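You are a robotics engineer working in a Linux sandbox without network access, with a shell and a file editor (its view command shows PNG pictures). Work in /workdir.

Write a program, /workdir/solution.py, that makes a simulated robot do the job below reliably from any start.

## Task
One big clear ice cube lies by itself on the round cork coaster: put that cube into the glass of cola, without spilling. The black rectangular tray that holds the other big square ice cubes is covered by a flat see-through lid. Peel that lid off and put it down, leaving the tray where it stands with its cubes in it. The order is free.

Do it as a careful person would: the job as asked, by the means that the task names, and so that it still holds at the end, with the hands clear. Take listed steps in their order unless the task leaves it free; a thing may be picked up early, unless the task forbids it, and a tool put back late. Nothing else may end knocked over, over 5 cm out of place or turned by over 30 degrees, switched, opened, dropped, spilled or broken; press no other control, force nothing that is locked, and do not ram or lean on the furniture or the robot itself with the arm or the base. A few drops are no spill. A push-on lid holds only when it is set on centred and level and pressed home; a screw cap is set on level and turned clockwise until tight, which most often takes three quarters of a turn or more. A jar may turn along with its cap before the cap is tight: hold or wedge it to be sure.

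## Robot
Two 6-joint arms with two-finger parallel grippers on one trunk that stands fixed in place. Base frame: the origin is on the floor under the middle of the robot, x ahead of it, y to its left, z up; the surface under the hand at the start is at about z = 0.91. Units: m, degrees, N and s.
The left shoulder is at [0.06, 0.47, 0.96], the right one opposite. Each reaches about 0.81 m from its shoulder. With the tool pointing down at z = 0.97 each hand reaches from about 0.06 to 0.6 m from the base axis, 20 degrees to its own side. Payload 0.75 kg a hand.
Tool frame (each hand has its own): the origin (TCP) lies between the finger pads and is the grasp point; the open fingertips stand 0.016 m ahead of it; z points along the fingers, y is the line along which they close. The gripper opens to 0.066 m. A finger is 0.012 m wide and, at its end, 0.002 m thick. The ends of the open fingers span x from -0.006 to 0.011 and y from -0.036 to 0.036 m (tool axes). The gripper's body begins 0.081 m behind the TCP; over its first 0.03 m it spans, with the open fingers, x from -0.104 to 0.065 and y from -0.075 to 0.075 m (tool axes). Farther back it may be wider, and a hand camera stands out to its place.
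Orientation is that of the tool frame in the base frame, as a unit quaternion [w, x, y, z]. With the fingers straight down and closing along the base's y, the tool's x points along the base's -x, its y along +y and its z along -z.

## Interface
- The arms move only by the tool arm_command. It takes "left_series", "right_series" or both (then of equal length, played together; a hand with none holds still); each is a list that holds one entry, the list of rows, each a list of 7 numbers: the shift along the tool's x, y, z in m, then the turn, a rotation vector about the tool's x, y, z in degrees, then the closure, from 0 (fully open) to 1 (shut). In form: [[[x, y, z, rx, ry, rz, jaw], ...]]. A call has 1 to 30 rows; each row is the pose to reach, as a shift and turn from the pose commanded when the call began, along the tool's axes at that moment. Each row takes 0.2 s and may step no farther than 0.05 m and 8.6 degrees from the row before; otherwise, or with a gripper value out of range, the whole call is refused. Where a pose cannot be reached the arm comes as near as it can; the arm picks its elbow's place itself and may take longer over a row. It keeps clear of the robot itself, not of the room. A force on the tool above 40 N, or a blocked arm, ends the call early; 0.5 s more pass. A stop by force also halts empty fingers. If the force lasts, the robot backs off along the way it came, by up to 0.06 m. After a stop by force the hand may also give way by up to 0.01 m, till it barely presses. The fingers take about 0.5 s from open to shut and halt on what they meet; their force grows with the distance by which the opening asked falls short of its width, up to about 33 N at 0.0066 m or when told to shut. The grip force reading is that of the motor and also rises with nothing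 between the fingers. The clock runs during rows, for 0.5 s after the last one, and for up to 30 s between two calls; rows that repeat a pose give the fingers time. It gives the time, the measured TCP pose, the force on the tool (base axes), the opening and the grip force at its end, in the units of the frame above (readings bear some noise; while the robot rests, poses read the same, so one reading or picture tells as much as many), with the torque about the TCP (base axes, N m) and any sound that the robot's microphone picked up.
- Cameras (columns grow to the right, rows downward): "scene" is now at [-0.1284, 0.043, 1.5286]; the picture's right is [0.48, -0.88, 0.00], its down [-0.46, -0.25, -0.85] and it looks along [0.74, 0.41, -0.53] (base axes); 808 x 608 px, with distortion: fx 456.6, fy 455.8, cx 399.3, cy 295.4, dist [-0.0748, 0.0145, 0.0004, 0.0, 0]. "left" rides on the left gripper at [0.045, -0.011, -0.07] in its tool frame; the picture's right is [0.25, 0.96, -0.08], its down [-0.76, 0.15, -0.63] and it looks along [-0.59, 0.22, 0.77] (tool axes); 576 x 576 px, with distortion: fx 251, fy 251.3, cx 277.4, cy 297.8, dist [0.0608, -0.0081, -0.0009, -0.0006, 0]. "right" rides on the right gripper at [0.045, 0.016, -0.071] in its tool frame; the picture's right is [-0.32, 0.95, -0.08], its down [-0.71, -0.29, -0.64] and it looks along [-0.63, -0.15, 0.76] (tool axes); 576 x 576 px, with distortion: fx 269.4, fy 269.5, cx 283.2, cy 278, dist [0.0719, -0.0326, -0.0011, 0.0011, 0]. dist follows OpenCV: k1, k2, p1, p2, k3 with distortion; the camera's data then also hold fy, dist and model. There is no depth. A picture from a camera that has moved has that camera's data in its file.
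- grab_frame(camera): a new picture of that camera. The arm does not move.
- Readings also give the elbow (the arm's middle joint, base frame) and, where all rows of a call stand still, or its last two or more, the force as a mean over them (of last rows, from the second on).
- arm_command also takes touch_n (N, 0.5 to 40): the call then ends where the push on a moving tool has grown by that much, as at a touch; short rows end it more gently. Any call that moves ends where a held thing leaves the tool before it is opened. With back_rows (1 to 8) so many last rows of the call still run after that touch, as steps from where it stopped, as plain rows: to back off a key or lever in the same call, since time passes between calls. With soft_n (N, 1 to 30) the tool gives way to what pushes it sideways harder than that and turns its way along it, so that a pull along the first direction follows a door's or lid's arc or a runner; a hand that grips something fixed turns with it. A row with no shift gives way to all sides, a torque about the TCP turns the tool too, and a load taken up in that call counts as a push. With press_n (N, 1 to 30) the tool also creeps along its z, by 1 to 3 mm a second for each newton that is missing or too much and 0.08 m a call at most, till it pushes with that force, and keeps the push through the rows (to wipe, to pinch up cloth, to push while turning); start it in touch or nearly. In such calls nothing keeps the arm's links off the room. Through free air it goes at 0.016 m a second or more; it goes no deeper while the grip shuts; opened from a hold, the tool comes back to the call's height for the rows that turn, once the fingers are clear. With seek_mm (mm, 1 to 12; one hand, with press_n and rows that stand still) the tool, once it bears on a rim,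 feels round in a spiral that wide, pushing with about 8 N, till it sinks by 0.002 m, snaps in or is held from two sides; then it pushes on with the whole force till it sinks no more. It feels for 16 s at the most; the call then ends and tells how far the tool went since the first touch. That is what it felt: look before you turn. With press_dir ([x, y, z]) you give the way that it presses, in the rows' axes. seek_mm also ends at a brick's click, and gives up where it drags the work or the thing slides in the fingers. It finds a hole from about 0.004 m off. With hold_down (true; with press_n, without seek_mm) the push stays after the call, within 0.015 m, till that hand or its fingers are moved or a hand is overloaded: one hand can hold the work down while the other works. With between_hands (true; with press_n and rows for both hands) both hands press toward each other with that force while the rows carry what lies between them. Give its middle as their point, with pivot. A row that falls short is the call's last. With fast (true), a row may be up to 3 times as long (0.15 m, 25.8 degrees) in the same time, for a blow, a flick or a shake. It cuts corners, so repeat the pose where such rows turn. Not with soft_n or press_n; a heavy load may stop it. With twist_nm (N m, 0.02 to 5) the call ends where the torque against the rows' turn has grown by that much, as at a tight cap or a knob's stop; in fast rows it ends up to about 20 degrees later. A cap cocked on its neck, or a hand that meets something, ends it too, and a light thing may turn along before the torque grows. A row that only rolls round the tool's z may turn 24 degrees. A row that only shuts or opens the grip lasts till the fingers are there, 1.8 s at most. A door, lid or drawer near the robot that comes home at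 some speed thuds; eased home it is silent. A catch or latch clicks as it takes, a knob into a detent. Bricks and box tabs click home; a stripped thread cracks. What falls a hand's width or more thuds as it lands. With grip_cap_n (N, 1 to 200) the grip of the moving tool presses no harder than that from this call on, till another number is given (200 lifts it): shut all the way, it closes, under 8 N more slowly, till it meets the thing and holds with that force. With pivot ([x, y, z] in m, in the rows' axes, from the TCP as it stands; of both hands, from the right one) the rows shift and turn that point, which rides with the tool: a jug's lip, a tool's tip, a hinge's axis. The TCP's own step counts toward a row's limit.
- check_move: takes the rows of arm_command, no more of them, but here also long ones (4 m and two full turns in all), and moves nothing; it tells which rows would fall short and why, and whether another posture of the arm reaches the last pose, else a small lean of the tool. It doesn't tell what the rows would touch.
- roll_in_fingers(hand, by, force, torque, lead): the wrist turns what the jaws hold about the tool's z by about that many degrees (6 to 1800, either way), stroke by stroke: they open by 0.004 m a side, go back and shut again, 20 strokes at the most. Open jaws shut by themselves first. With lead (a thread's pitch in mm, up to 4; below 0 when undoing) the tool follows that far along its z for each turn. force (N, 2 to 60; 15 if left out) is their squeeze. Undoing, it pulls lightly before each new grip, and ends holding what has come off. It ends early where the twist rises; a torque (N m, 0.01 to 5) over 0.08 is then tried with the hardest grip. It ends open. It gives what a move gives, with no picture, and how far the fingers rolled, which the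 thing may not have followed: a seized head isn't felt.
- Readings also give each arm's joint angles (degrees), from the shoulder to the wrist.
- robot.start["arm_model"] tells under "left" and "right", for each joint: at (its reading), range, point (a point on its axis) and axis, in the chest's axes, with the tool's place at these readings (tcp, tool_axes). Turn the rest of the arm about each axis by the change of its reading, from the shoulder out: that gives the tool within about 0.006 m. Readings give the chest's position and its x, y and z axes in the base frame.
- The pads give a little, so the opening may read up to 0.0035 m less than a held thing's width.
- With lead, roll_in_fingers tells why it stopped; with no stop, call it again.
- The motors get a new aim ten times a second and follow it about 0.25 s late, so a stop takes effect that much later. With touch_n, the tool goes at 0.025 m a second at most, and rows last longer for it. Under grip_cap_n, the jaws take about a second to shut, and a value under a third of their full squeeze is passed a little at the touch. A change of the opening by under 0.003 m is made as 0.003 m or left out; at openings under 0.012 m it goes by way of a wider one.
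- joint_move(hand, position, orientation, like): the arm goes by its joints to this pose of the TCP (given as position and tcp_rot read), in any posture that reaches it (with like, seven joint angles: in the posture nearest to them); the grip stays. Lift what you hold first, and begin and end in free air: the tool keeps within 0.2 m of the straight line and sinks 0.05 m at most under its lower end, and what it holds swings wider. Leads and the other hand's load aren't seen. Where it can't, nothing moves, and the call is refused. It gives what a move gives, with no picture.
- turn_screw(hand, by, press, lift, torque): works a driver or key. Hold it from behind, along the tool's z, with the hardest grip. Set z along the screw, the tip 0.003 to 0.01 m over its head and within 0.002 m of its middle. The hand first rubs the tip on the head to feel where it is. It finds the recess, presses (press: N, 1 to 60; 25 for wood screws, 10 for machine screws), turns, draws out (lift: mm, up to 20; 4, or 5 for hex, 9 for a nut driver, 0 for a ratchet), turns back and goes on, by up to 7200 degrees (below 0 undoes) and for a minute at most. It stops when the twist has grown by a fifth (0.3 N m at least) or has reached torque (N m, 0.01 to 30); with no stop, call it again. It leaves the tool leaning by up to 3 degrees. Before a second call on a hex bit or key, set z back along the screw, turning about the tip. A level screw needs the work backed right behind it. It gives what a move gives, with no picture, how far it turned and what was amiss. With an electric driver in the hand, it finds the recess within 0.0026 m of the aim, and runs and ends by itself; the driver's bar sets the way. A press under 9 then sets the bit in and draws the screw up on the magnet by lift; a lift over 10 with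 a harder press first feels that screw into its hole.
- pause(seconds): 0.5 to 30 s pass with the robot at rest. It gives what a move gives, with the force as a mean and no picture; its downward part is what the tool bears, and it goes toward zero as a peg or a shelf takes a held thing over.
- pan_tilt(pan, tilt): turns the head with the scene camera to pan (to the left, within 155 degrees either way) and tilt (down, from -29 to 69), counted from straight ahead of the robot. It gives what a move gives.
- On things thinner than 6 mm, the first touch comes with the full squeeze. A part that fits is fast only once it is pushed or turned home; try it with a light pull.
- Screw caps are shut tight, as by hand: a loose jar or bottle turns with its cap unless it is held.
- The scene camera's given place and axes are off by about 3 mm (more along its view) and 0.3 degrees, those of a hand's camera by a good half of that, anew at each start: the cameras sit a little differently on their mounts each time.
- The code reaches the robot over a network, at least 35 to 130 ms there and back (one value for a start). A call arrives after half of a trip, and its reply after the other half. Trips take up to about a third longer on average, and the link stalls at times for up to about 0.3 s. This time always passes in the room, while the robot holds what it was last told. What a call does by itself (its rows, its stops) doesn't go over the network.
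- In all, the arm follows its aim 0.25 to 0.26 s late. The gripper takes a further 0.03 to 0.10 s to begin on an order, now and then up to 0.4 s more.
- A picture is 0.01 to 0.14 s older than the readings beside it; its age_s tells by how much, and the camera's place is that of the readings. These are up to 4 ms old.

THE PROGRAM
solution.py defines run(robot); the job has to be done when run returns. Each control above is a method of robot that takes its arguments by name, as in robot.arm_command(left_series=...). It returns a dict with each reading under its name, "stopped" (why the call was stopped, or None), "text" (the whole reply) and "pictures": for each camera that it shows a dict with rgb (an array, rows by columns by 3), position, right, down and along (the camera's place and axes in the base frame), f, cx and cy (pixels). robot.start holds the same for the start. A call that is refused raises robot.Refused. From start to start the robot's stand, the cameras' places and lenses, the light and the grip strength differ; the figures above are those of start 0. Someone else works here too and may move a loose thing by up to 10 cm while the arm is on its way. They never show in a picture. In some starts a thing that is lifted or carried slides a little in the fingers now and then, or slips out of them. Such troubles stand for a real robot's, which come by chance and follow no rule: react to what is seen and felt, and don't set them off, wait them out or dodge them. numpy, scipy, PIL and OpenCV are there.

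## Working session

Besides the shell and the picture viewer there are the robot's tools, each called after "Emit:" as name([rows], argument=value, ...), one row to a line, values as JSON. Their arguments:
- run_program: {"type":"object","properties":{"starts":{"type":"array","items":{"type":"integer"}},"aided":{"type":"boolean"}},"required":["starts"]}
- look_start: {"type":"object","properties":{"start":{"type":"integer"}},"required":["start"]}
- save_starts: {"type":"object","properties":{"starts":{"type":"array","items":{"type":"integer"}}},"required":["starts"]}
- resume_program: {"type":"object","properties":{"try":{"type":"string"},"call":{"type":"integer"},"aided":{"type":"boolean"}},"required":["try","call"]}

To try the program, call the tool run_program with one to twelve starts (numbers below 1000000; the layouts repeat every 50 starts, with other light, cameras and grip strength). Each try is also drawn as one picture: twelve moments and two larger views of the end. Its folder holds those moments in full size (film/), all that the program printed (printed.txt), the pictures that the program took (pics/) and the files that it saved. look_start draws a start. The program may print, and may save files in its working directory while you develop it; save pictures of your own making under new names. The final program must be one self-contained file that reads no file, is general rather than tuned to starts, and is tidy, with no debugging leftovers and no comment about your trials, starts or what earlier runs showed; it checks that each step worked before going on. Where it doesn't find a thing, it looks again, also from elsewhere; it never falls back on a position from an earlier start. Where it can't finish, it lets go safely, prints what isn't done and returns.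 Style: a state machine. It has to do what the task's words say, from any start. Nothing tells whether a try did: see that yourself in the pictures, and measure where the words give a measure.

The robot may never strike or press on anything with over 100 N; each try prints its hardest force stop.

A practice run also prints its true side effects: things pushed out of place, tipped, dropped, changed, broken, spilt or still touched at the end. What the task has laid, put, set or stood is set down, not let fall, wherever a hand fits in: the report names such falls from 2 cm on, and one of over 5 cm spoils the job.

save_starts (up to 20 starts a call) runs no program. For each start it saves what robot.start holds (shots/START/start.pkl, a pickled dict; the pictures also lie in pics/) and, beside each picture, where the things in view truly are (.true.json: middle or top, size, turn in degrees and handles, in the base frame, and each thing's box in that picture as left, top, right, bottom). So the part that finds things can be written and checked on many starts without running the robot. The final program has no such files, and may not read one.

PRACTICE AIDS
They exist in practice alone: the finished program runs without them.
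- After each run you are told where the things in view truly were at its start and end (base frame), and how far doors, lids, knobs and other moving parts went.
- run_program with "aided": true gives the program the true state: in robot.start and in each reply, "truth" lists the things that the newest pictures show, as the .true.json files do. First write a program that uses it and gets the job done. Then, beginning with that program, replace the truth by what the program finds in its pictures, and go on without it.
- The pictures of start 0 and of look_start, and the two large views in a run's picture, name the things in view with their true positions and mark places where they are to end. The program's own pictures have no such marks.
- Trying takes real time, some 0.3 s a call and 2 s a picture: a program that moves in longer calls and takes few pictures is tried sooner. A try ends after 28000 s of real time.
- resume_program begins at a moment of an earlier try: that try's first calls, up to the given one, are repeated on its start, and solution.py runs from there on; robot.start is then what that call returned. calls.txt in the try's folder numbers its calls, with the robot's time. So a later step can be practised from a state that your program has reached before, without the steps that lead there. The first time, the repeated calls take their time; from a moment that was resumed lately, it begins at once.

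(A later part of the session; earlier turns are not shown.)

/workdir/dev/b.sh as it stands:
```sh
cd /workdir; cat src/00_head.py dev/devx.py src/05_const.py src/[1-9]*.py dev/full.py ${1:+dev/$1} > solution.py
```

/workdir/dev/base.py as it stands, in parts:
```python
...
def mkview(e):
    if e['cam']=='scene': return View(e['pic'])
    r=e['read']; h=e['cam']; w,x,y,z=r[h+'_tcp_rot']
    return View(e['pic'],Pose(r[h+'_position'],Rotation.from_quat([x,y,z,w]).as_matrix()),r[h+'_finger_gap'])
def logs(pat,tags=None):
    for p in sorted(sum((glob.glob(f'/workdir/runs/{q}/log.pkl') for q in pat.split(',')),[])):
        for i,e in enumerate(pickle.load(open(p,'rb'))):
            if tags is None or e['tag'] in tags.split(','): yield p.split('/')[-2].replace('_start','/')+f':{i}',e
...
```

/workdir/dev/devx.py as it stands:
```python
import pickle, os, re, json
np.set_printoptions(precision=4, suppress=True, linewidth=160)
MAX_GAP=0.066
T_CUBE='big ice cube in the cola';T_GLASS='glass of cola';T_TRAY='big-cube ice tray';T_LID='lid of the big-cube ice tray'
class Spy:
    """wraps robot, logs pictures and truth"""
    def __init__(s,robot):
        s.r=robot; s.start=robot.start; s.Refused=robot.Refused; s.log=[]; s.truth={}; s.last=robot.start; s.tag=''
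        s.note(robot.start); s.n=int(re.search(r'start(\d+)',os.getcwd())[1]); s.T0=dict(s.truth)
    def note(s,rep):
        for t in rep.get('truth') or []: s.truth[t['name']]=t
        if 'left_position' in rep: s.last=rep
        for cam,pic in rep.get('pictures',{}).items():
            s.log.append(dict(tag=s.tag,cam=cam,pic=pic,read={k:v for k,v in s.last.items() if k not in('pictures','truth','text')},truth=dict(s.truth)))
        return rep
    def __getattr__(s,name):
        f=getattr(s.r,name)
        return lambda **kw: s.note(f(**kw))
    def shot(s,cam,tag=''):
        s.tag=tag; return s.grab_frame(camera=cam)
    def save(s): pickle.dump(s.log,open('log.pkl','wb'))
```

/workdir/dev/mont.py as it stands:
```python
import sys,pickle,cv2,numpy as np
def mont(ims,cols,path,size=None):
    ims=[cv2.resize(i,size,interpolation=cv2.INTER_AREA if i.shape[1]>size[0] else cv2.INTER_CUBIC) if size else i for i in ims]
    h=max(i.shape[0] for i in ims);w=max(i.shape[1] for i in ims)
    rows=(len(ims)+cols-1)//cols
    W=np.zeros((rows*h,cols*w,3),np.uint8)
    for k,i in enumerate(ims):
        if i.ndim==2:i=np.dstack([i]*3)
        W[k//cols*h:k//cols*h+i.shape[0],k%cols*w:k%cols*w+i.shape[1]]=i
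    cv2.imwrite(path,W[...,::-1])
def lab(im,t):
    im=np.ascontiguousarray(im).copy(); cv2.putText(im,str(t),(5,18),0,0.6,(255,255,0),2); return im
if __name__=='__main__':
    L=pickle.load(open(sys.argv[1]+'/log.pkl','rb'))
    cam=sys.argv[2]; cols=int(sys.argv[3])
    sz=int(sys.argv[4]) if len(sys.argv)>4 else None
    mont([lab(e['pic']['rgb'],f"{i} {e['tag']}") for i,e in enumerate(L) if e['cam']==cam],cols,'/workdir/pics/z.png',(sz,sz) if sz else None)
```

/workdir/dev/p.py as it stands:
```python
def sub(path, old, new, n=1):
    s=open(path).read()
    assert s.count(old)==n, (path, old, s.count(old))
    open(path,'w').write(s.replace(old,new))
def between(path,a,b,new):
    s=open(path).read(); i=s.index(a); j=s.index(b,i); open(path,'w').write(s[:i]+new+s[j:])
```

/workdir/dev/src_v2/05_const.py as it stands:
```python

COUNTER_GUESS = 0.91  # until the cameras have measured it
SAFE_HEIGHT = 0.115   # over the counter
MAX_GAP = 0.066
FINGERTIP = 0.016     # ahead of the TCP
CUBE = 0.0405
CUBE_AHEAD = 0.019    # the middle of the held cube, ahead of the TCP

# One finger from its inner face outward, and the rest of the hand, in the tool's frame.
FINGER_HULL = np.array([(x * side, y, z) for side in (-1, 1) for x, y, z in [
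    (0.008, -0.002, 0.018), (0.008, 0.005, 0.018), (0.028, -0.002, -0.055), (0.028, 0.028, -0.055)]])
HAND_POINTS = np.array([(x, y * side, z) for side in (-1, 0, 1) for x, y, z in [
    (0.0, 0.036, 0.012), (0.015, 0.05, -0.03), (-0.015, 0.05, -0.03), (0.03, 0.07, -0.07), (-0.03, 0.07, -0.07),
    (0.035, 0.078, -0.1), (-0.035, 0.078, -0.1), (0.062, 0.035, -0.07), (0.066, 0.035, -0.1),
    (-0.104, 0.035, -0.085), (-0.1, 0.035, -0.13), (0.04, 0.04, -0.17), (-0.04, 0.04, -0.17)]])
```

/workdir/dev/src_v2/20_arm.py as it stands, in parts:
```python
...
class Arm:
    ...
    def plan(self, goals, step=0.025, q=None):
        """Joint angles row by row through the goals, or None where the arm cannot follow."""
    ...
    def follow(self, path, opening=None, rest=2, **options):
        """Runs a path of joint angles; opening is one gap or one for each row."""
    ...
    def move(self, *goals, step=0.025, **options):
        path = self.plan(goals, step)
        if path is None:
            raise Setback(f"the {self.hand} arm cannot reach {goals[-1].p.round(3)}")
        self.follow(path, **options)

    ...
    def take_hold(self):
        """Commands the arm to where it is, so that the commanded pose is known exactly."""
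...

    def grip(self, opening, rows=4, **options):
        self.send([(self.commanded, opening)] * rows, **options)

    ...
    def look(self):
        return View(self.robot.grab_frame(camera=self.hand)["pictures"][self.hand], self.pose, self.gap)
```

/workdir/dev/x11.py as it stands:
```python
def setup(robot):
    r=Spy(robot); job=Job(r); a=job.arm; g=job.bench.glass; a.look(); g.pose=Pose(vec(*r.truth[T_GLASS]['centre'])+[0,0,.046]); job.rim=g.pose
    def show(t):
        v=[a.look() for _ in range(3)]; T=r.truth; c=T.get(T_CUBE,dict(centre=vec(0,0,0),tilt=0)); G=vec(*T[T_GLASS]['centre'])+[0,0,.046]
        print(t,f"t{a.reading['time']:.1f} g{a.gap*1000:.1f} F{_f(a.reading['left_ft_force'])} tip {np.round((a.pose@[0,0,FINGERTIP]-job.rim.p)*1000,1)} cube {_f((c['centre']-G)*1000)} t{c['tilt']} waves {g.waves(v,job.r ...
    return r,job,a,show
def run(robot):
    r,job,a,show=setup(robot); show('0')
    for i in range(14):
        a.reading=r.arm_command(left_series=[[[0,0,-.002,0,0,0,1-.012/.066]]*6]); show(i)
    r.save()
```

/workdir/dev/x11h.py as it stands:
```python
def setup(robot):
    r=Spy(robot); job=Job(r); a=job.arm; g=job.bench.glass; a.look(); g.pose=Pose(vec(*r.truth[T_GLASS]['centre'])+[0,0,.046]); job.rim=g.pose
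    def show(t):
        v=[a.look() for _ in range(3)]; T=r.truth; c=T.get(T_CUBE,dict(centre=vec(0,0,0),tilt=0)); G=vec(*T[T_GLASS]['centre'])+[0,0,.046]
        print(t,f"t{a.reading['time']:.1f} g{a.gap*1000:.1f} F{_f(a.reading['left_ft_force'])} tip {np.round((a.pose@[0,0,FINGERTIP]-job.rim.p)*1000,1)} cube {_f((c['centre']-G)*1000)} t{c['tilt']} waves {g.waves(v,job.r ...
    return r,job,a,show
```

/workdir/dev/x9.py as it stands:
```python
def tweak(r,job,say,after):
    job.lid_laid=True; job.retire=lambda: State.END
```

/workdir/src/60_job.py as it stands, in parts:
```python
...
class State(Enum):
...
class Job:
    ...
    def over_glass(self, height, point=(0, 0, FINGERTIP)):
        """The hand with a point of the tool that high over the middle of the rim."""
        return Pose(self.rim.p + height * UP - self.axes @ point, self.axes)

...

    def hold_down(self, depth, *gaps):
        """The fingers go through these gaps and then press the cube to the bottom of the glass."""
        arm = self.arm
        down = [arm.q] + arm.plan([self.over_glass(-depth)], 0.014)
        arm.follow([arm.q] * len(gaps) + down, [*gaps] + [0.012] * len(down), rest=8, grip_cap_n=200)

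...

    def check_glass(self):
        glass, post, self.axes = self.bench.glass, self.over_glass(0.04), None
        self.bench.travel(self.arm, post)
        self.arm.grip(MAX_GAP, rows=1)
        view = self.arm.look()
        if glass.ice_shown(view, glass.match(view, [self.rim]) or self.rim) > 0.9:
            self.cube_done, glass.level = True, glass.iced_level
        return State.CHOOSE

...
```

Emit:
resume_program(try="056_start721", call=27, aided=true)

```text
start 721: the program ran to its end; ended at 85 s after 60 calls; force stops 0; side effects: the hand isn't clear of drink ice; picture: runs/059_start721/film.png
truly, at the start (base frame, m): big ice cube in the cola middle [0.411, -0.084, 0.942], turned -104.0 degrees; glass of cola middle [0.485, 0.32, 0.962], turned -75.0 degrees; big-cube ice tray middle [0.515, 0.118, 0.941], turned 1.0 degrees; lid of the big-cube ice tray middle [0.515, 0.118, 0.966], turned 1.0 degrees; lid of the spare ice tray middle [0.614, -0.4, 0.966], turned -85.0 degrees; spare ice tray middle [0.614, -0.4, 0.941], turned -85.0 degrees; coaster middle [0.411, -0.084, 0.919], turned -104.0 degrees; right unit drawer middle [0.496, -0.624, 0.785], slid to 0.0 (shut 0.0, open 0.475)
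truly, at the end (base frame, m): glass of cola middle [0.485, 0.321, 0.962], turned -76.0 degrees; big-cube ice tray middle [0.515, 0.118, 0.941], turned 1.0 degrees; lid of the big-cube ice tray middle [0.515, 0.118, 0.966], turned 1.0 degrees; left unit drawer middle [0.476, 0.44, 0.785], slid to 0.0 (shut 0.0, open 0.475); lid of the spare ice tray middle [0.614, -0.4, 0.966], turned -85.0 degrees; spare ice tray middle [0.614, -0.4, 0.941], turned -85.0 degrees; coaster middle [0.411, -0.084, 0.919], turned -104.0 degrees
truly, parts that move: right unit drawer slides from 0 (shut) to 475 (open) mm: 0 at the start, 0 to 0 on the way, 0 at the end; left unit drawer slides from 0 (shut) to 475 (open) mm: 0 at the start, 0 to 0 on the way, 0 at the end
0 t51.9 g12.2 F10 -3 24 tip [  4.1   0.1 -35.5] cube -485 -321 -1008 t0 waves 0.53
0 t54.5 g12.2 F7 -2 22 tip [  4.1   0.1 -35.5] cube -485 -321 -1008 t0 waves 0.54
1 t56.8 g12.2 F-3 2 14 tip [  4.1   0.1 -35.5] cube -485 -321 -1008 t0 waves 0.47
2 t59.1 g12.2 F-9 3 9 tip [  3.1   0.2 -35.4] cube -485 -321 -1008 t0 waves 0.26
3 t61.4 g12.2 F-12 4 5 tip [  1.9   0.8 -35.5] cube -485 -321 -1008 t0 waves 0.00
4 t63.7 g12.2 F-13 5 4 tip [  1.5   1.  -35.5] cube -485 -321 -1008 t0 waves 0.00
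5 t66.0 g12.2 F-13 6 0 tip [  1.5   0.9 -35.5] cube -485 -321 -1008 t0 waves 0.00
6 t68.4 g12.2 F-15 5 -2 tip [  1.    1.1 -35.3] cube -485 -321 -1008 t0 waves 0.00
7 t70.6 g12.2 F-16 6 -4 tip [  0.    1.5 -35.3] cube -485 -321 -1008 t0 waves 0.00
8 t72.9 g12.2 F-16 6 -5 tip [  0.    1.4 -35. ] cube -485 -321 -1008 t0 waves 0.00
9 t75.2 g12.2 F-16 6 -6 tip [ -0.3   1.5 -33.7] cube -485 -321 -1008 t0 waves 0.00
10 t77.5 g12.2 F-15 4 -6 tip [ -0.5   1.4 -32.5] cube -485 -321 -1008 t0 waves 0.00
11 t79.8 g12.2 F-13 5 -5 tip [ -0.2   1.3 -30.8] cube -485 -321 -1008 t0 waves 0.00
12 t82.1 g12.2 F-14 6 -6 tip [ -0.1   1.4 -28.8] cube -485 -321 -1008 t0 waves 0.00
13 t84.4 g12.2 F-13 4 -6 tip [ -0.3   1.6 -27.3] cube -485 -321 -1008 t0 waves 0.00
```

```bash
cd /workdir && python3 - <<'E'
import sys; sys.path.insert(0,'dev')
from p import *
J='src/60_job.py'
between(J,"    def hold_down(self","    def check_glass",'''    def dip(self, depth, step, gaps=(), rest=8):
        """The fingers go through the gaps, narrow, and then go that deep into the glass, on past a stop."""
        arm = self.arm
        for first in (gaps, ()):
            path = arm.plan([self.over_glass(-depth)], step) or [arm.q]
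            try:
                arm.follow([arm.q] * len(first) + path, [*first] + [NARROW] * len(path), rest, grip_cap_n=200)
                break
            except Setback:
                arm.take_hold()

    def release_cube(self):
        """Left to itself, a cube this big can go on rocking until the cola slops over, so it is held down at once."""
        arm = self.arm
        arm.move(*(self.over_glass(height, self.held.p) for height in (0.03, 0.002 - self.held.p[2])), step=0.005)
        arm.grip(arm.gap - 0.0025, rows=1)
        self.dip(0.04, 0.01, (CUBE + 0.0055, NARROW))
        return State.CALM_COLA

    def cola_calm(self, looks):
        """Whether the waves die down within so many looks."""
        calm = 0
        for _ in range(looks):
            waves = self.bench.glass.waves([self.arm.look() for _ in range(3)], self.rim)
            calm = calm + 1 if waves < 0.04 else 0
            if calm == 2 or waves > 0.4:
                break
            time.sleep(0.3)
        return waves < 0.15

    def calm_cola(self):
        """Keeps the cube down, now lightly and now firmly, until the cola is calm; then lets it up slowly."""
        for rounds_left in reversed(range(4)):
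            for lightly in (True, False, True, False, True):
                if self.cola_calm(1):
                    break
                if lightly:
                    self.arm.relax(rest=8)
                else:
                    self.dip(0.045, 0.005)
            self.dip(0.004, 0.0013, rest=2)
            if not rounds_left or self.cola_calm(6):
                break
            self.dip(0.042, 0.01)
        self.arm.move(self.over_glass(0.015), step=0.008)
        return State.CHECK_GLASS

''')
sub('src/05_const.py',"MAX_GAP = 0.066\n","MAX_GAP = 0.066\nNARROW = 0.012        # the gap with which the fingertips press on the cube\n")
sub('src/20_arm.py',"    def grip(self",'''    def relax(self, **options):
        """Stays where it has got to and pushes no more."""
        self.q, self.slack = self.angles, np.zeros(6)
        self.follow([self.q], **options)

    def grip(self''')
E
sh dev/b.sh x9.py && python3 -c "import solution"
```

```text
(no output)
```

Emit:
run_program(starts=[721,735,731,733,770,752,769,774,777,750,751,754], aided=true)

```text
start 721: the program ran to its end; ended at 64 s after 39 calls; force stops 0; side effects: none; picture: runs/060_start721/film.png
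truly, at the start (base frame, m): big ice cube in the cola middle [0.411, -0.084, 0.942], turned -104.0 degrees; glass of cola middle [0.485, 0.32, 0.962], turned -75.0 degrees; big-cube ice tray middle [0.515, 0.118, 0.941], turned 1.0 degrees; lid of the big-cube ice tray middle [0.515, 0.118, 0.966], turned 1.0 degrees; lid of the spare ice tray middle [0.614, -0.4, 0.966], turned -85.0 degrees; spare ice tray middle [0.614, -0.4, 0.941], turned -85.0 degrees; coaster middle [0.411, -0.084, 0.919], turned -104.0 degrees; right unit drawer middle [0.496, -0.624, 0.785], slid to 0.0 (shut 0.0, open 0.475)
truly, at the end (base frame, m): big ice cube in the cola middle [0.482, 0.322, 0.96], turned -109.0 degrees; glass of cola middle [0.485, 0.321, 0.962], turned -75.0 degrees; big-cube ice tray middle [0.515, 0.118, 0.941], turned 1.0 degrees; lid of the big-cube ice tray middle [0.515, 0.118, 0.966], turned 1.0 degrees; left unit drawer middle [0.476, 0.44, 0.785], slid to 0.0 (shut 0.0, open 0.475); lid of the spare ice tray middle [0.614, -0.4, 0.966], turned -85.0 degrees; spare ice tray middle [0.614, -0.4, 0.941], turned -85.0 degrees; coaster middle [0.411, -0.084, 0.919], turned -104.0 degrees
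truly, parts that move: right unit drawer slides from 0 (shut) to 475 (open) mm: 0 at the start, 0 to 0 on the way, 0 at the end; left unit drawer slides from 0 (shut) to 475 (open) mm: 0 at the start, 0 to 0 on the way, 0 at the end; window handle turns from 0 (shut) to 90 (open) degrees: 0 at the start, 0 to 0 on the way, 0 at the end; top drawer unit drawer slides from 0 (shut) to 475 (open) mm: 0 at the start, 0 to 0 on the way, 0 at the end; second drawer unit drawer slides from 0 (shut) to 475 (open) mm: 0 at the start, 0 to 0 on the way, 0 at the end

start 735: the program ran to its end; ended at 61 s after 36 calls; force stops 0; side effects: none; picture: runs/060_start735/film.png
truly, at the start (base frame, m): big ice cube in the cola middle [0.398, -0.118, 0.944], turned -90.0 degrees; glass of cola middle [0.446, 0.332, 0.964], turned -94.0 degrees; big-cube ice tray middle [0.506, 0.097, 0.944], turned 3.0 degrees; lid of the big-cube ice tray middle [0.506, 0.097, 0.968], turned 3.0 degrees; lid of the spare ice tray middle [0.619, -0.418, 0.968], turned -83.0 degrees; spare ice tray middle [0.619, -0.418, 0.944], turned -83.0 degrees; coaster middle [0.398, -0.118, 0.921], turned -90.0 degrees
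truly, at the end (base frame, m): big ice cube in the cola middle [0.447, 0.326, 0.968], turned -83.0 degrees; glass of cola middle [0.446, 0.332, 0.964], turned -94.0 degrees; big-cube ice tray middle [0.506, 0.097, 0.944], turned 3.0 degrees; lid of the big-cube ice tray middle [0.506, 0.097, 0.968], turned 3.0 degrees; left unit drawer middle [0.459, 0.417, 0.788], slid to 0.0 (shut 0.0, open 0.475); lid of the spare ice tray middle [0.619, -0.418, 0.968], turned -83.0 degrees; spare ice tray middle [0.619, -0.418, 0.944], turned -83.0 degrees; coaster middle [0.398, -0.118, 0.921], turned -90.0 degrees
truly, parts that move: window handle turns from 0 (shut) to 90 (open) degrees: 0 at the start, 0 to 0 on the way, 0 at the end; left unit drawer slides from 0 (shut) to 475 (open) mm: 0 at the start, 0 to 0 on the way, 0 at the end; top drawer unit drawer slides from 0 (shut) to 475 (open) mm: 0 at the start, 0 to 0 on the way, 0 at the end; second drawer unit drawer slides from 0 (shut) to 475 (open) mm: 0 at the start, 0 to 0 on the way, 0 at the end

start 731: the program ran to its end; ended at 65 s after 36 calls; force stops 0; side effects: none; picture: runs/060_start731/film.png
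truly, at the start (base frame, m): big ice cube in the cola middle [0.422, -0.115, 0.93], turned -95.0 degrees; glass of cola middle [0.542, 0.33, 0.949], turned -80.0 degrees; big-cube ice tray middle [0.56, 0.082, 0.929], turned -6.0 degrees; lid of the spare ice tray middle [0.593, -0.444, 0.954], turned -92.0 degrees; spare ice tray middle [0.593, -0.444, 0.929], turned -92.0 degrees; lid of the big-cube ice tray middle [0.56, 0.082, 0.954], turned -6.0 degrees; right unit drawer middle [0.447, -0.652, 0.773], slid to 0.0 (shut 0.0, open 0.475)
truly, at the end (base frame, m): big ice cube in the cola middle [0.534, 0.333, 0.953], turned -148.0 degrees; glass of cola middle [0.542, 0.33, 0.949], turned -80.0 degrees; big-cube ice tray middle [0.56, 0.082, 0.929], turned -6.0 degrees; lid of the big-cube ice tray middle [0.56, 0.082, 0.954], turned -6.0 degrees; left unit drawer middle [0.562, 0.406, 0.773], slid to 0.0 (shut 0.0, open 0.475); lid of the spare ice tray middle [0.593, -0.444, 0.954], turned -92.0 degrees; spare ice tray middle [0.593, -0.444, 0.929], turned -92.0 degrees
truly, parts that move: right unit drawer slides from 0 (shut) to 475 (open) mm: 0 at the start, 0 to 0 on the way, 0 at the end; top drawer unit drawer slides from 0 (shut) to 475 (open) mm: 0 at the start, 0 to 0 on the way, 0 at the end; second drawer unit drawer slides from 0 (shut) to 475 (open) mm: 0 at the start, 0 to 0 on the way, 0 at the end; left unit drawer slides from 0 (shut) to 475 (open) mm: 0 at the start, 0 to 0 on the way, 0 at the end

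start 733: the program ran to its end; ended at 97 s after 78 calls; force stops 0; side effects: something was spilt; picture: runs/060_start733/film.png
truly, at the start (base frame, m): big ice cube in the cola middle [0.431, -0.112, 0.936], turned -103.0 degrees; glass of cola middle [0.488, 0.309, 0.955], turned -87.0 degrees; big-cube ice tray middle [0.549, 0.095, 0.935], turned 2.0 degrees; lid of the big-cube ice tray middle [0.549, 0.095, 0.959], turned 2.0 degrees; lid of the spare ice tray middle [0.658, -0.421, 0.96], turned -84.0 degrees; spare ice tray middle [0.658, -0.421, 0.935], turned -84.0 degrees; coaster middle [0.431, -0.112, 0.912], turned -103.0 degrees
truly, at the end (base frame, m): glass of cola middle [0.486, 0.308, 0.955], turned -86.0 degrees; big-cube ice tray middle [0.549, 0.095, 0.935], turned 2.0 degrees; lid of the big-cube ice tray middle [0.549, 0.095, 0.959], turned 2.0 degrees; left unit drawer middle [0.504, 0.416, 0.779], slid to 0.0 (shut 0.0, open 0.475); lid of the spare ice tray middle [0.658, -0.421, 0.96], turned -84.0 degrees; spare ice tray middle [0.658, -0.421, 0.935], turned -84.0 degrees; coaster middle [0.431, -0.112, 0.912], turned -103.0 degrees
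truly, parts that move: window handle turns from 0 (shut) to 90 (open) degrees: 0 at the start, 0 to 0 on the way, 0 at the end; left unit drawer slides from 0 (shut) to 475 (open) mm: 0 at the start, 0 to 0 on the way, 0 at the end; top drawer unit drawer slides from 0 (shut) to 475 (open) mm: 0 at the start, 0 to 0 on the way, 0 at the end; second drawer unit drawer slides from 0 (shut) to 475 (open) mm: 0 at the start, 0 to 0 on the way, 0 at the end

start 770: the program ran to its end; ended at 70 s after 39 calls; force stops 0; side effects: none; picture: runs/060_start770/film.png
truly, at the start (base frame, m): big ice cube in the cola middle [0.451, -0.127, 0.937], turned -98.0 degrees; glass of cola middle [0.487, 0.317, 0.956], turned -70.0 degrees; big-cube ice tray middle [0.552, 0.095, 0.936], turned 5.0 degrees; lid of the big-cube ice tray middle [0.552, 0.095, 0.961], turned 5.0 degrees; lid of the spare ice tray middle [0.684, -0.416, 0.961], turned -81.0 degrees; spare ice tray middle [0.684, -0.416, 0.936], turned -81.0 degrees; coaster middle [0.451, -0.127, 0.913], turned -98.0 degrees
truly, at the end (base frame, m): glass of cola middle [0.487, 0.318, 0.956], turned -71.0 degrees; big-cube ice tray middle [0.552, 0.095, 0.936], turned 5.0 degrees; lid of the big-cube ice tray middle [0.552, 0.095, 0.961], turned 5.0 degrees; left unit drawer middle [0.494, 0.413, 0.78], slid to 0.0 (shut 0.0, open 0.475)
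truly, parts that move: window handle turns from 0 (shut) to 90 (open) degrees: 0 at the start, 0 to 0 on the way, 0 at the end; left unit drawer slides from 0 (shut) to 475 (open) mm: 0 at the start, 0 to 0 on the way, 0 at the end; top drawer unit drawer slides from 0 (shut) to 475 (open) mm: 0 at the start, 0 to 0 on the way, 0 at the end; second drawer unit drawer slides from 0 (shut) to 475 (open) mm: 0 at the start, 0 to 0 on the way, 0 at the end

start 752: the program ran to its end; ended at 66 s after 35 calls; force stops 0; side effects: none; picture: runs/060_start752/film.png
truly, at the start (base frame, m): big ice cube in the cola middle [0.468, -0.108, 0.932], turned -96.0 degrees; glass of cola middle [0.51, 0.31, 0.952], turned -91.0 degrees; big-cube ice tray middle [0.573, 0.093, 0.931], turned 0.0 degrees; lid of the big-cube ice tray middle [0.573, 0.093, 0.956], turned 0.0 degrees; lid of the spare ice tray middle [0.664, -0.427, 0.956], turned -86.0 degrees; spare ice tray middle [0.664, -0.427, 0.931], turned -86.0 degrees
truly, at the end (base frame, m): big ice cube in the cola middle [0.506, 0.307, 0.956], turned -122.0 degrees; glass of cola middle [0.51, 0.311, 0.952], turned -91.0 degrees; big-cube ice tray middle [0.573, 0.093, 0.931], turned 0.0 degrees; lid of the big-cube ice tray middle [0.573, 0.093, 0.956], turned 0.0 degrees; left unit drawer middle [0.539, 0.415, 0.775], slid to 0.0 (shut 0.0, open 0.475); lid of the spare ice tray middle [0.664, -0.427, 0.956], turned -86.0 degrees; coaster middle [0.468, -0.108, 0.909], turned -96.0 degrees; spare ice tray middle [0.664, -0.427, 0.931], turned -86.0 degrees
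truly, parts that move: window handle turns from 0 (shut) to 90 (open) degrees: 0 at the start, 0 to 0 on the way, 0 at the end; top drawer unit drawer slides from 0 (shut) to 475 (open) mm: 0 at the start, 0 to 0 on the way, 0 at the end; second drawer unit drawer slides from 0 (shut) to 475 (open) mm: 0 at the start, 0 to 0 on the way, 0 at the end; left unit drawer slides from 0 (shut) to 475 (open) mm: 0 at the start, 0 to 0 on the way, 0 at the end

start 769: the program ran to its end; ended at 103 s after 90 calls; force stops 0; side effects: spilled 6 ml or g; something was spilt; picture: runs/060_start769/film.png
truly, at the start (base frame, m): big ice cube in the cola middle [0.538, -0.059, 0.938], turned -88.0 degrees; glass of cola middle [0.543, 0.367, 0.958], turned -87.0 degrees; big-cube ice tray middle [0.632, 0.146, 0.937], turned 6.0 degrees; lid of the big-cube ice tray middle [0.632, 0.146, 0.962], turned 6.0 degrees
truly, at the end (base frame, m): glass of cola middle [0.542, 0.367, 0.958], turned -87.0 degrees; big-cube ice tray middle [0.632, 0.146, 0.937], turned 6.0 degrees; lid of the big-cube ice tray middle [0.632, 0.146, 0.962], turned 6.0 degrees; left unit drawer middle [0.566, 0.463, 0.781], slid to 0.0 (shut 0.0, open 0.475); coaster middle [0.538, -0.059, 0.914], turned -88.0 degrees
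truly, parts that move: top drawer unit drawer slides from 0 (shut) to 475 (open) mm: 0 at the start, 0 to 0 on the way, 0 at the end; second drawer unit drawer slides from 0 (shut) to 475 (open) mm: 0 at the start, 0 to 0 on the way, 0 at the end; left unit drawer slides from 0 (shut) to 475 (open) mm: 0 at the start, 0 to 0 on the way, 0 at the end

start 774: the program ran to its end; ended at 66 s after 37 calls; force stops 0; side effects: none; picture: runs/060_start774/film.png
truly, at the start (base frame, m): big ice cube in the cola middle [0.406, -0.158, 0.928], turned -108.0 degrees; glass of cola middle [0.472, 0.261, 0.948], turned -75.0 degrees; big-cube ice tray middle [0.527, 0.037, 0.927], turned -4.0 degrees; lid of the spare ice tray middle [0.584, -0.488, 0.952], turned -90.0 degrees; lid of the big-cube ice tray middle [0.527, 0.037, 0.952], turned -4.0 degrees; spare ice tray middle [0.584, -0.488, 0.927], turned -90.0 degrees; coaster middle [0.406, -0.158, 0.905], turned -108.0 degrees
truly, at the end (base frame, m): big ice cube in the cola middle [0.477, 0.262, 0.952], turned -109.0 degrees; glass of cola middle [0.471, 0.261, 0.948], turned -75.0 degrees; big-cube ice tray middle [0.527, 0.037, 0.927], turned -4.0 degrees; lid of the big-cube ice tray middle [0.527, 0.037, 0.952], turned -4.0 degrees; left unit drawer middle [0.514, 0.36, 0.771], slid to 0.0 (shut 0.0, open 0.475); lid of the spare ice tray middle [0.584, -0.488, 0.952], turned -90.0 degrees; spare ice tray middle [0.584, -0.488, 0.927], turned -90.0 degrees; coaster middle [0.406, -0.158, 0.905], turned -108.0 degrees
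truly, parts that move: top drawer unit drawer slides from 0 (shut) to 475 (open) mm: 0 at the start, 0 to 0 on the way, 0 at the end; second drawer unit drawer slides from 0 (shut) to 475 (open) mm: 0 at the start, 0 to 0 on the way, 0 at the end; left unit drawer slides from 0 (shut) to 475 (open) mm: 0 at the start, 0 to 0 on the way, 0 at the end

start 777: the program ran to its end; ended at 62 s after 36 calls; force stops 0; side effects: none; picture: runs/060_start777/film.png
truly, at the start (base frame, m): big ice cube in the cola middle [0.517, -0.067, 0.931], turned -97.0 degrees; glass of cola middle [0.529, 0.354, 0.951], turned -70.0 degrees; big-cube ice tray middle [0.617, 0.142, 0.93], turned 7.0 degrees; lid of the big-cube ice tray middle [0.617, 0.142, 0.955], turned 7.0 degrees; coaster middle [0.517, -0.067, 0.907], turned -97.0 degrees
truly, at the end (base frame, m): big ice cube in the cola middle [0.535, 0.354, 0.955], turned -101.0 degrees; glass of cola middle [0.529, 0.354, 0.951], turned -70.0 degrees; big-cube ice tray middle [0.617, 0.142, 0.93], turned 7.0 degrees; lid of the big-cube ice tray middle [0.617, 0.142, 0.955], turned 7.0 degrees; left unit drawer middle [0.545, 0.458, 0.774], slid to 0.0 (shut 0.0, open 0.475); coaster middle [0.517, -0.067, 0.907], turned -97.0 degrees
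truly, parts that move: top drawer unit drawer slides from 0 (shut) to 475 (open) mm: 0 at the start, 0 to 0 on the way, 0 at the end; second drawer unit drawer slides from 0 (shut) to 475 (open) mm: 0 at the start, 0 to 0 on the way, 0 at the end; left unit drawer slides from 0 (shut) to 475 (open) mm: 0 at the start, 0 to 0 on the way, 0 at the end

start 750: the program ran to its end; ended at 55 s after 35 calls; force stops 0; side effects: none; picture: runs/060_start750/film.png
truly, at the start (base frame, m): big ice cube in the cola middle [0.426, 0.105, 0.937], turned -68.0 degrees; glass of cola middle [0.463, 0.526, 0.956], turned -66.0 degrees; big-cube ice tray middle [0.514, 0.311, 0.936], turned 7.0 degrees; lid of the big-cube ice tray middle [0.514, 0.311, 0.961], turned 7.0 degrees; coaster middle [0.426, 0.105, 0.913], turned -68.0 degrees; kitchen scale tare button middle [0.66, -0.563, 0.929], slid to -0.0 (shut 0.0, open 0.002)
truly, at the end (base frame, m): big ice cube in the cola middle [0.467, 0.528, 0.961], turned 7.0 degrees; glass of cola middle [0.463, 0.526, 0.956], turned -66.0 degrees; big-cube ice tray middle [0.514, 0.311, 0.936], turned 7.0 degrees; lid of the big-cube ice tray middle [0.514, 0.311, 0.961], turned 7.0 degrees; left unit drawer middle [0.445, 0.627, 0.78], slid to 0.0 (shut 0.0, open 0.475); coaster middle [0.426, 0.105, 0.913], turned -68.0 degrees
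truly, parts that move: kitchen scale tare button slides from 0 (shut) to 2 (open) mm: -0 at the start, -0 to -0 on the way, -0 at the end; left unit drawer slides from 0 (shut) to 475 (open) mm: 0 at the start, 0 to 0 on the way, 0 at the end; top drawer unit drawer slides from 0 (shut) to 475 (open) mm: 0 at the start, 0 to 0 on the way, 0 at the end; second drawer unit drawer slides from 0 (shut) to 475 (open) mm: 0 at the start, 0 to 0 on the way, 0 at the end; ice bucket handle turns from 93 (shut) to -93 (open) degrees: 93 at the start, 93 to 93 on the way, 93 at the end

start 751: the program ran to its end; ended at 58 s after 36 calls; force stops 0; side effects: none; picture: runs/060_start751/film.png
truly, at the start (base frame, m): big ice cube in the cola middle [0.433, 0.095, 0.931], turned -89.0 degrees; glass of cola middle [0.446, 0.54, 0.951], turned -75.0 degrees; big-cube ice tray middle [0.53, 0.319, 0.931], turned 6.0 degrees; lid of the big-cube ice tray middle [0.53, 0.319, 0.955], turned 6.0 degrees; coaster middle [0.433, 0.095, 0.908], turned -89.0 degrees; kitchen scale tare button middle [0.66, -0.557, 0.924], slid to -0.0 (shut 0.0, open 0.002)
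truly, at the end (base frame, m): big ice cube in the cola middle [0.447, 0.532, 0.955], turned 5.0 degrees; glass of cola middle [0.446, 0.54, 0.951], turned -75.0 degrees; big-cube ice tray middle [0.53, 0.319, 0.931], turned 6.0 degrees; lid of the big-cube ice tray middle [0.53, 0.319, 0.955], turned 6.0 degrees; left unit drawer middle [0.465, 0.637, 0.775], slid to 0.0 (shut 0.0, open 0.475)
truly, parts that move: kitchen scale tare button slides from 0 (shut) to 2 (open) mm: -0 at the start, -0 to -0 on the way, -0 at the end; top drawer unit drawer slides from 0 (shut) to 475 (open) mm: 0 at the start, 0 to 0 on the way, 0 at the end; second drawer unit drawer slides from 0 (shut) to 475 (open) mm: 0 at the start, 0 to 0 on the way, 0 at the end; left unit drawer slides from 0 (shut) to 475 (open) mm: 0 at the start, 0 to 0 on the way, 0 at the end

start 754: the program ran to its end; ended at 59 s after 39 calls; force stops 0; side effects: none; picture: runs/060_start754/film.png
truly, at the start (base frame, m): big ice cube in the cola middle [0.392, 0.182, 0.927], turned -90.0 degrees; glass of cola middle [0.458, 0.618, 0.947], turned -82.0 degrees; big-cube ice tray middle [0.508, 0.388, 0.926], turned 3.0 degrees; coaster middle [0.392, 0.182, 0.904], turned -90.0 degrees; lid of the big-cube ice tray middle [0.508, 0.388, 0.951], turned 3.0 degrees; kitchen scale tare button middle [0.591, -0.494, 0.92], slid to -0.0 (shut 0.0, open 0.002); kitchen scale middle [0.674, -0.435, 0.91], turned -87.0 degrees
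truly, at the end (base frame, m): glass of cola middle [0.457, 0.618, 0.947], turned -82.0 degrees; big-cube ice tray middle [0.508, 0.388, 0.926], turned 3.0 degrees; lid of the big-cube ice tray middle [0.508, 0.388, 0.951], turned 3.0 degrees; left unit drawer middle [0.461, 0.709, 0.77], slid to 0.0 (shut 0.0, open 0.475); kitchen scale tare button middle [0.591, -0.494, 0.92], slid to -0.0 (shut 0.0, open 0.002)
truly, parts that move: kitchen scale tare button slides from 0 (shut) to 2 (open) mm: -0 at the start, -0 to -0 on the way, -0 at the end; top drawer unit drawer slides from 0 (shut) to 475 (open) mm: 0 at the start, 0 to 0 on the way, 0 at the end; second drawer unit drawer slides from 0 (shut) to 475 (open) mm: 0 at the start, 0 to 0 on the way, 0 at the end; left unit drawer slides from 0 (shut) to 475 (open) mm: 0 at the start, 0 to 0 on the way, 0 at the end
```

```bash
cd /workdir && python3 dev/sm.py 060 | sed 's/spot [^;]*;//; s/; tr.*waits 0//'
```

```text
721;  v4; grip -2 1 13 y1 t0 lean 45; gl .47,.55; rel 1 2 -16 F26; w.00,.00,.00; ice 2.44; el 54,51,60,-,-
731;  v3; grip -2 -1 16 y-1 t3 lean 50; gl .59,.58; rel -1 -1 -24 F7; w.00,.00,.00; ice 2.39; el 51,48,47,-,-
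733;  v3; grip -4 -4 6 y-2 t1 lean 57; gl .53,.51; rel -1 -2 -13 F20; w.53,.59,.56,.62,.59,.73,.63,.62,.60,.61,.60,.02,.01; ice 2.65; el 49,51,59,-,-
735;  v3; grip -4 -1 13 y1 t1 lean 44; gl .51,.55; rel 1 3 -15 F21; w.00,.00,.00; ice 2.82; el 54,51,73,-,-
750;  v3; grip -1 -2 11 y2 t1 lean 4; gl .61,.59; rel -2 1 -17 F21; w.00,.00,.00; ice 2.18; el 58,58,74,-,-
751;  v3; grip -0 -2 11 y-5 t0 lean 4; gl .60,.63; rel 0 2 -16 F24; w.00,.00,.00; ice 2.17; el 51,52,80,-,-
752;  v3; grip -1 -1 15 y-0 t0 lean 60; gl .54,.49; rel 2 0 -16 F21; w.00,.00,.00; ice 2.48; el 53,46,50,-,-
754;  v3; grip 0 -2 14 y3 t0 lean 5; gl .61,.69; rel -1 1 -17 F19; w.02,.00,.00; ice 2.25; el 82,85,72,-,-
769;  v3; grip -13 1 17 y1 t1 lean 60; gl .64,.60; rel 1 0 -11 F14; w.64,.70,.70,.72,.62,.82,.69,.72,.42,.45,.47,.18,.19,.18,.16,.22,.13; ice 2.37; el 54,51,49,-,-
770;  v4; grip -11 6 7 y0 t2 lean 55; gl .58,.61; rel 0 2 -13 F13; w.01,.00,.00; ice 2.68; el 48,48,60,-,-
774;  v4; grip -2 -4 10 y-1 t0 lean 59; gl .56,.52; rel -1 -2 -12 F20; w.00,.00,.00; ice 2.59; el 48,47,59,-,-
777;  v3; grip -4 3 25 y2 t1 lean 61; gl .57,.63; rel -1 -1 -16 F10; w.00,.00,.00; ice 2.24; el 50,49,49,-,-
```

```bash
cd /workdir && for s in 733 769; do grep -E "find_glass|release|calm" runs/060_start$s/say.txt | cut -c1-5,19-130; echo; done; sed -n 17,30p runs/060_start733/calls.txt | tr '\n' ';'; echo; sed -n 17,30p runs/060_start769/calls.txt | tr '\n' ';'
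```

```text
  40 g40.5 el59 F5 cube in tool -1 0 10 y-2 t58 lean 0 | cube-rim 2 0 59
  41 g40.5 el59 F2 cube in tool -1 0 10 y-2 t58 lean 0 | cube-rim 2 0 59
  41 sight glass of cola 0.53 err -0 -3 -5 #7
  42 g40.5 el65 F7 cube in tool -2 1 10 y-3 t58 lean 0 | cube-rim 1 -4 35
  42 sight glass of cola 0.51 err -0 -3 -4 #8
  46 g40.5 el75 F6 cube in tool -1 1 10 y-3 t58 lean 0 | cube-rim -1 -2 -13
  47 g40.5 el75 F5 cube in tool -1 0 11 y-3 t58 lean 0 | cube-rim -1 -2 -14
  50 g12.2 el78 F20 cube in tool -1 2 36 y26 t90 lean 2 | cube-rim 6 -1 -55
  50 waves 0.53 (6 -1 90~0)
  53 g12.2 el78 F-1 cube in tool -1 2 37 y26 t90 lean 2 | cube-rim 6 -1 -55
  53 waves 0.59 (6 -1 90~0)
  56 g12.2 el79 F22 cube in tool 1 2 36 y26 t90 lean 2 | cube-rim 6 -1 -55
  56 waves 0.56 (6 -1 90~0)
  59 g12.2 el78 F-2 cube in tool 1 2 37 y26 t90 lean 2 | cube-rim 6 -1 -55
  59 waves 0.62 (6 -1 90~0)
  62 g12.2 el79 F24 cube in tool 1 2 36 y26 t90 lean 2 | cube-rim 6 -1 -55
  62 waves 0.59 (6 -1 90~0)
  64 g12.2 el78 F-5 cube in tool 0 2 37 y26 t90 lean 2 | cube-rim 6 -1 -55
  70 g12.2 el73 F-7 cube in tool 3 -2 52 y21 t91 lean 0 | cube-rim -1 -3 -44
  70 waves 0.73 (3 -3 90~6)
  73 g12.2 el79 F23 cube in tool 10 3 36 y-6 t90 lean 2 | cube-rim -4 3 -55
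  73 waves 0.63 (-4 3 90~0)
  75 g12.2 el78 F-2 cube in tool 10 3 36 y-6 t90 lean 2 | cube-rim -4 3 -55
  75 waves 0.62 (-4 3 90~0)
  78 g12.2 el79 F19 cube in tool 11 3 36 y-6 t90 lean 2 | cube-rim -4 3 -55
  78 waves 0.60 (-4 3 90~0)
  81 g12.2 el79 F-3 cube in tool 11 3 36 y-6 t90 lean 2 | cube-rim -4 3 -55
  81 waves 0.61 (-4 3 90~0)
  84 g12.2 el79 F14 cube in tool 9 2 36 y-6 t90 lean 2 | cube-rim -4 3 -55
  84 waves 0.60 (-4 3 90~0)
  87 g12.2 el79 F-3 cube in tool 9 2 37 y-6 t90 lean 2 | cube-rim -4 3 -55
  92 g12.2 el73 F-5 cube in tool -4 -3 51 y-6 t95 lean 0 | cube-rim 5 -6 -43
  92 waves 0.02 (5 -5 95~0)
  92 waves 0.01 (5 -5 95~0)
  94 g12.2 el69 F-5 cube in tool -4 -3 69 y-6 t95 lean 0 | cube-rim 5 -5 -42

  39 g40.7 el52 F-11 cube in tool -7 1 15 y-1 t57 lean 6 | cube-rim 10 -3 60
  40 g40.7 el52 F-10 cube in tool -8 1 15 y-1 t57 lean 6 | cube-rim 10 -3 60
  40 sight glass of cola 0.64 err 0 -2 -0 #7
  42 g40.7 el49 F-12 cube in tool -8 1 14 y-1 t64 lean 0 | cube-rim 7 -3 33
  42 sight glass of cola 0.60 err -0 -1 -2 #8
  45 g40.7 el63 F6 cube in tool -8 1 14 y-1 t63 lean 0 | cube-rim 1 0 -11
  46 g40.7 el63 F6 cube in tool -8 1 14 y-1 t63 lean 0 | cube-rim 1 0 -11
  49 g12.2 el65 F14 cube in tool -3 2 37 y28 t180 lean 1 | cube-rim 5 0 -56
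  49 waves 0.64 (5 0 180~0)
  52 g12.2 el65 F2 cube in tool -2 2 37 y28 t180 lean 1 | cube-rim 5 0 -56
  52 waves 0.70 (5 0 180~0)
  55 g12.2 el66 F23 cube in tool -1 1 37 y28 t180 lean 2 | cube-rim 5 0 -56
  55 waves 0.70 (5 0 180~0)
  58 g12.2 el66 F7 cube in tool -1 1 37 y28 t180 lean 2 | cube-rim 5 0 -56
  58 waves 0.72 (5 0 180~0)
  61 g12.2 el66 F12 cube in tool -2 2 37 y28 t180 lean 1 | cube-rim 5 0 -56
  61 waves 0.62 (5 0 180~0)
  64 g12.2 el66 F-2 cube in tool -2 2 37 y28 t180 lean 2 | cube-rim 5 0 -56
  70 g12.2 el58 F-8 cube in tool 3 2 54 y26 t179 lean 0 | cube-rim -1 2 -45
  70 waves 0.82 (0 -1 179~5)
  73 g12.2 el66 F20 cube in tool 6 1 37 y-31 t180 lean 1 | cube-rim -3 1 -56
  73 waves 0.69 (-3 1 180~0)
  76 g12.2 el65 F4 cube in tool 6 1 37 y-31 t180 lean 1 | cube-rim -3 1 -56
  76 waves 0.72 (-3 1 180~1)
  79 g12.2 el66 F23 cube in tool 7 0 37 y-32 t180 lean 2 | cube-rim -3 1 -56
  79 waves 0.42 (-3 1 180~0)
  82 g12.2 el66 F6 cube in tool 7 0 37 y-32 t180 lean 2 | cube-rim -3 1 -56
  82 waves 0.45 (-3 1 180~0)
  85 g12.2 el66 F12 cube in tool 6 0 37 y-32 t180 lean 1 | cube-rim -3 1 -56
  85 waves 0.47 (-3 1 180~0)
  88 g12.2 el66 F1 cube in tool 6 0 37 y-32 t180 lean 1 | cube-rim -3 1 -56
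  94 g12.2 el58 F-8 cube in tool 6 -5 55 y-33 t180 lean 0 | cube-rim -6 -5 -45
  94 waves 0.18 (-6 -5 180~0)
  94 waves 0.19 (-6 -4 180~1)
  94 waves 0.18 (-5 -4 180~0)
  94 waves 0.16 (-5 -4 180~0)
  94 waves 0.22 (-5 -4 180~0)
  94 waves 0.13 (-5 -4 180~0)
  99 g12.2 el54 F-10 cube in tool 4 -3 73 y-33 t180 lean 0 | cube-rim -4 -4 -45

17 40.9 s grab_frame;18 42.5 s arm_command;19 42.6 s grab_frame;20 46.2 s arm_command;21 47.0 s arm_command;22 50.4 s arm_command;23 50.4 s grab_frame;24 50.5 s grab_frame;25 50.5 s grab_frame;26 53.0 s arm_command;27 53.0 s grab_frame;28 53.1 s grab_frame;29 53.2 s grab_frame;30 56.1 s arm_command;
17 39.8 s grab_frame;18 41.5 s arm_command;19 41.6 s grab_frame;20 45.2 s arm_command;21 46.1 s arm_command;22 49.3 s arm_command;23 49.4 s grab_frame;24 49.5 s grab_frame;25 49.6 s grab_frame;26 52.1 s arm_command;27 52.1 s grab_frame;28 52.2 s grab_frame;29 52.3 s grab_frame;30 55.2 s arm_command;
```

```bash
cd /workdir && cp dev/x11h.py dev/x11.py; cat >> dev/x11.py <<'E'
def run(robot):
    r=Spy(robot); ts=[]
    for i in range(48):
        rep=r.grab_frame(camera='left'); ts.append(rep['pictures']['left'].get('age_s'))
    print(rep.keys(), rep['text'][:300]); print(ts)
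    r.save()
E
sh dev/b.sh x11.py
```

```text
(no output)
```

Emit:
resume_program(try="060_start733", call=26, aided=true)

```text
start 733: the program ran to its end; ended at 56 s after 48 calls; force stops 0; side effects: drink ice is still touched; picture: runs/061_start733/film.png
truly, at the start (base frame, m): big ice cube in the cola middle [0.431, -0.112, 0.936], turned -103.0 degrees; glass of cola middle [0.488, 0.309, 0.955], turned -87.0 degrees; big-cube ice tray middle [0.549, 0.095, 0.935], turned 2.0 degrees; lid of the big-cube ice tray middle [0.549, 0.095, 0.959], turned 2.0 degrees; lid of the spare ice tray middle [0.658, -0.421, 0.96], turned -84.0 degrees; spare ice tray middle [0.658, -0.421, 0.935], turned -84.0 degrees; coaster middle [0.431, -0.112, 0.912], turned -103.0 degrees
truly, at the end (base frame, m): glass of cola middle [0.486, 0.308, 0.955], turned -86.0 degrees; big-cube ice tray middle [0.549, 0.095, 0.935], turned 2.0 degrees; lid of the big-cube ice tray middle [0.549, 0.095, 0.959], turned 2.0 degrees; left unit drawer middle [0.504, 0.416, 0.779], slid to 0.0 (shut 0.0, open 0.475); coaster middle [0.431, -0.112, 0.912], turned -103.0 degrees; lid of the spare ice tray middle [0.658, -0.421, 0.96], turned -84.0 degrees; spare ice tray middle [0.658, -0.421, 0.935], turned -84.0 degrees
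truly, parts that move: window handle turns from 0 (shut) to 90 (open) degrees: 0 at the start, 0 to 0 on the way, 0 at the end; left unit drawer slides from 0 (shut) to 475 (open) mm: 0 at the start, 0 to 0 on the way, 0 at the end; top drawer unit drawer slides from 0 (shut) to 475 (open) mm: 0 at the start, 0 to 0 on the way, 0 at the end; second drawer unit drawer slides from 0 (shut) to 475 (open) mm: 0 at the start, 0 to 0 on the way, 0 at the end
dict_keys(['stopped', 'text', 'taken', 'truth', 'pictures']) taken
[0.023, 0.036, 0.036, 0.019, 0.045, 0.038, 0.021, 0.015, 0.041, 0.034, 0.027, 0.044, 0.037, 0.03, 0.023, 0.04, 0.033, 0.026, 0.033, 0.036, 0.019, 0.046, 0.039, 0.022, 0.015, 0.042, 0.025, 0.018, 0.044, 0.028, 0.021, 0.014, 0.03, 0.023, 0.017, 0.033, 0.026, 0.019, 0.036, 0.029, 0.022, 0.039, 0.032, 0.025, 0.018, 0.035, 0.028, 0.021]
```

```bash
cd /workdir && tail -50 runs/061_start733/calls.txt | awk '{printf "%s ",$2}'; python3 - <<'E'
import sys; sys.argv=['x']
exec(open('dev/base.py').read())
ims=[]
for n,e in logs('061_start733'):
    v=mkview(e); im=np.uint8(255*(v.rgb/255)**.6)[130:400,90:410]
    ims.append(lab(cv2.resize(im,(256,216)),n.split(':')[1]))
mont(ims[:24],6,Z)
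E
```

```text
50.5 53.0 53.0 53.1 53.3 53.3 53.4 53.5 53.5 53.6 53.6 53.7 53.7 53.8 53.9 53.9 54.0 54.0 54.1 54.1 54.2 54.2 54.3 54.4 54.4 54.5 54.5 54.6 54.6 54.7 54.8 54.8 54.9 54.9 55.0 55.0 55.1 55.1 55.2 55.3 55.3 55.4 55.4 55.5 55.5 55.6 55.7 55.7 55.8 55.8 
```

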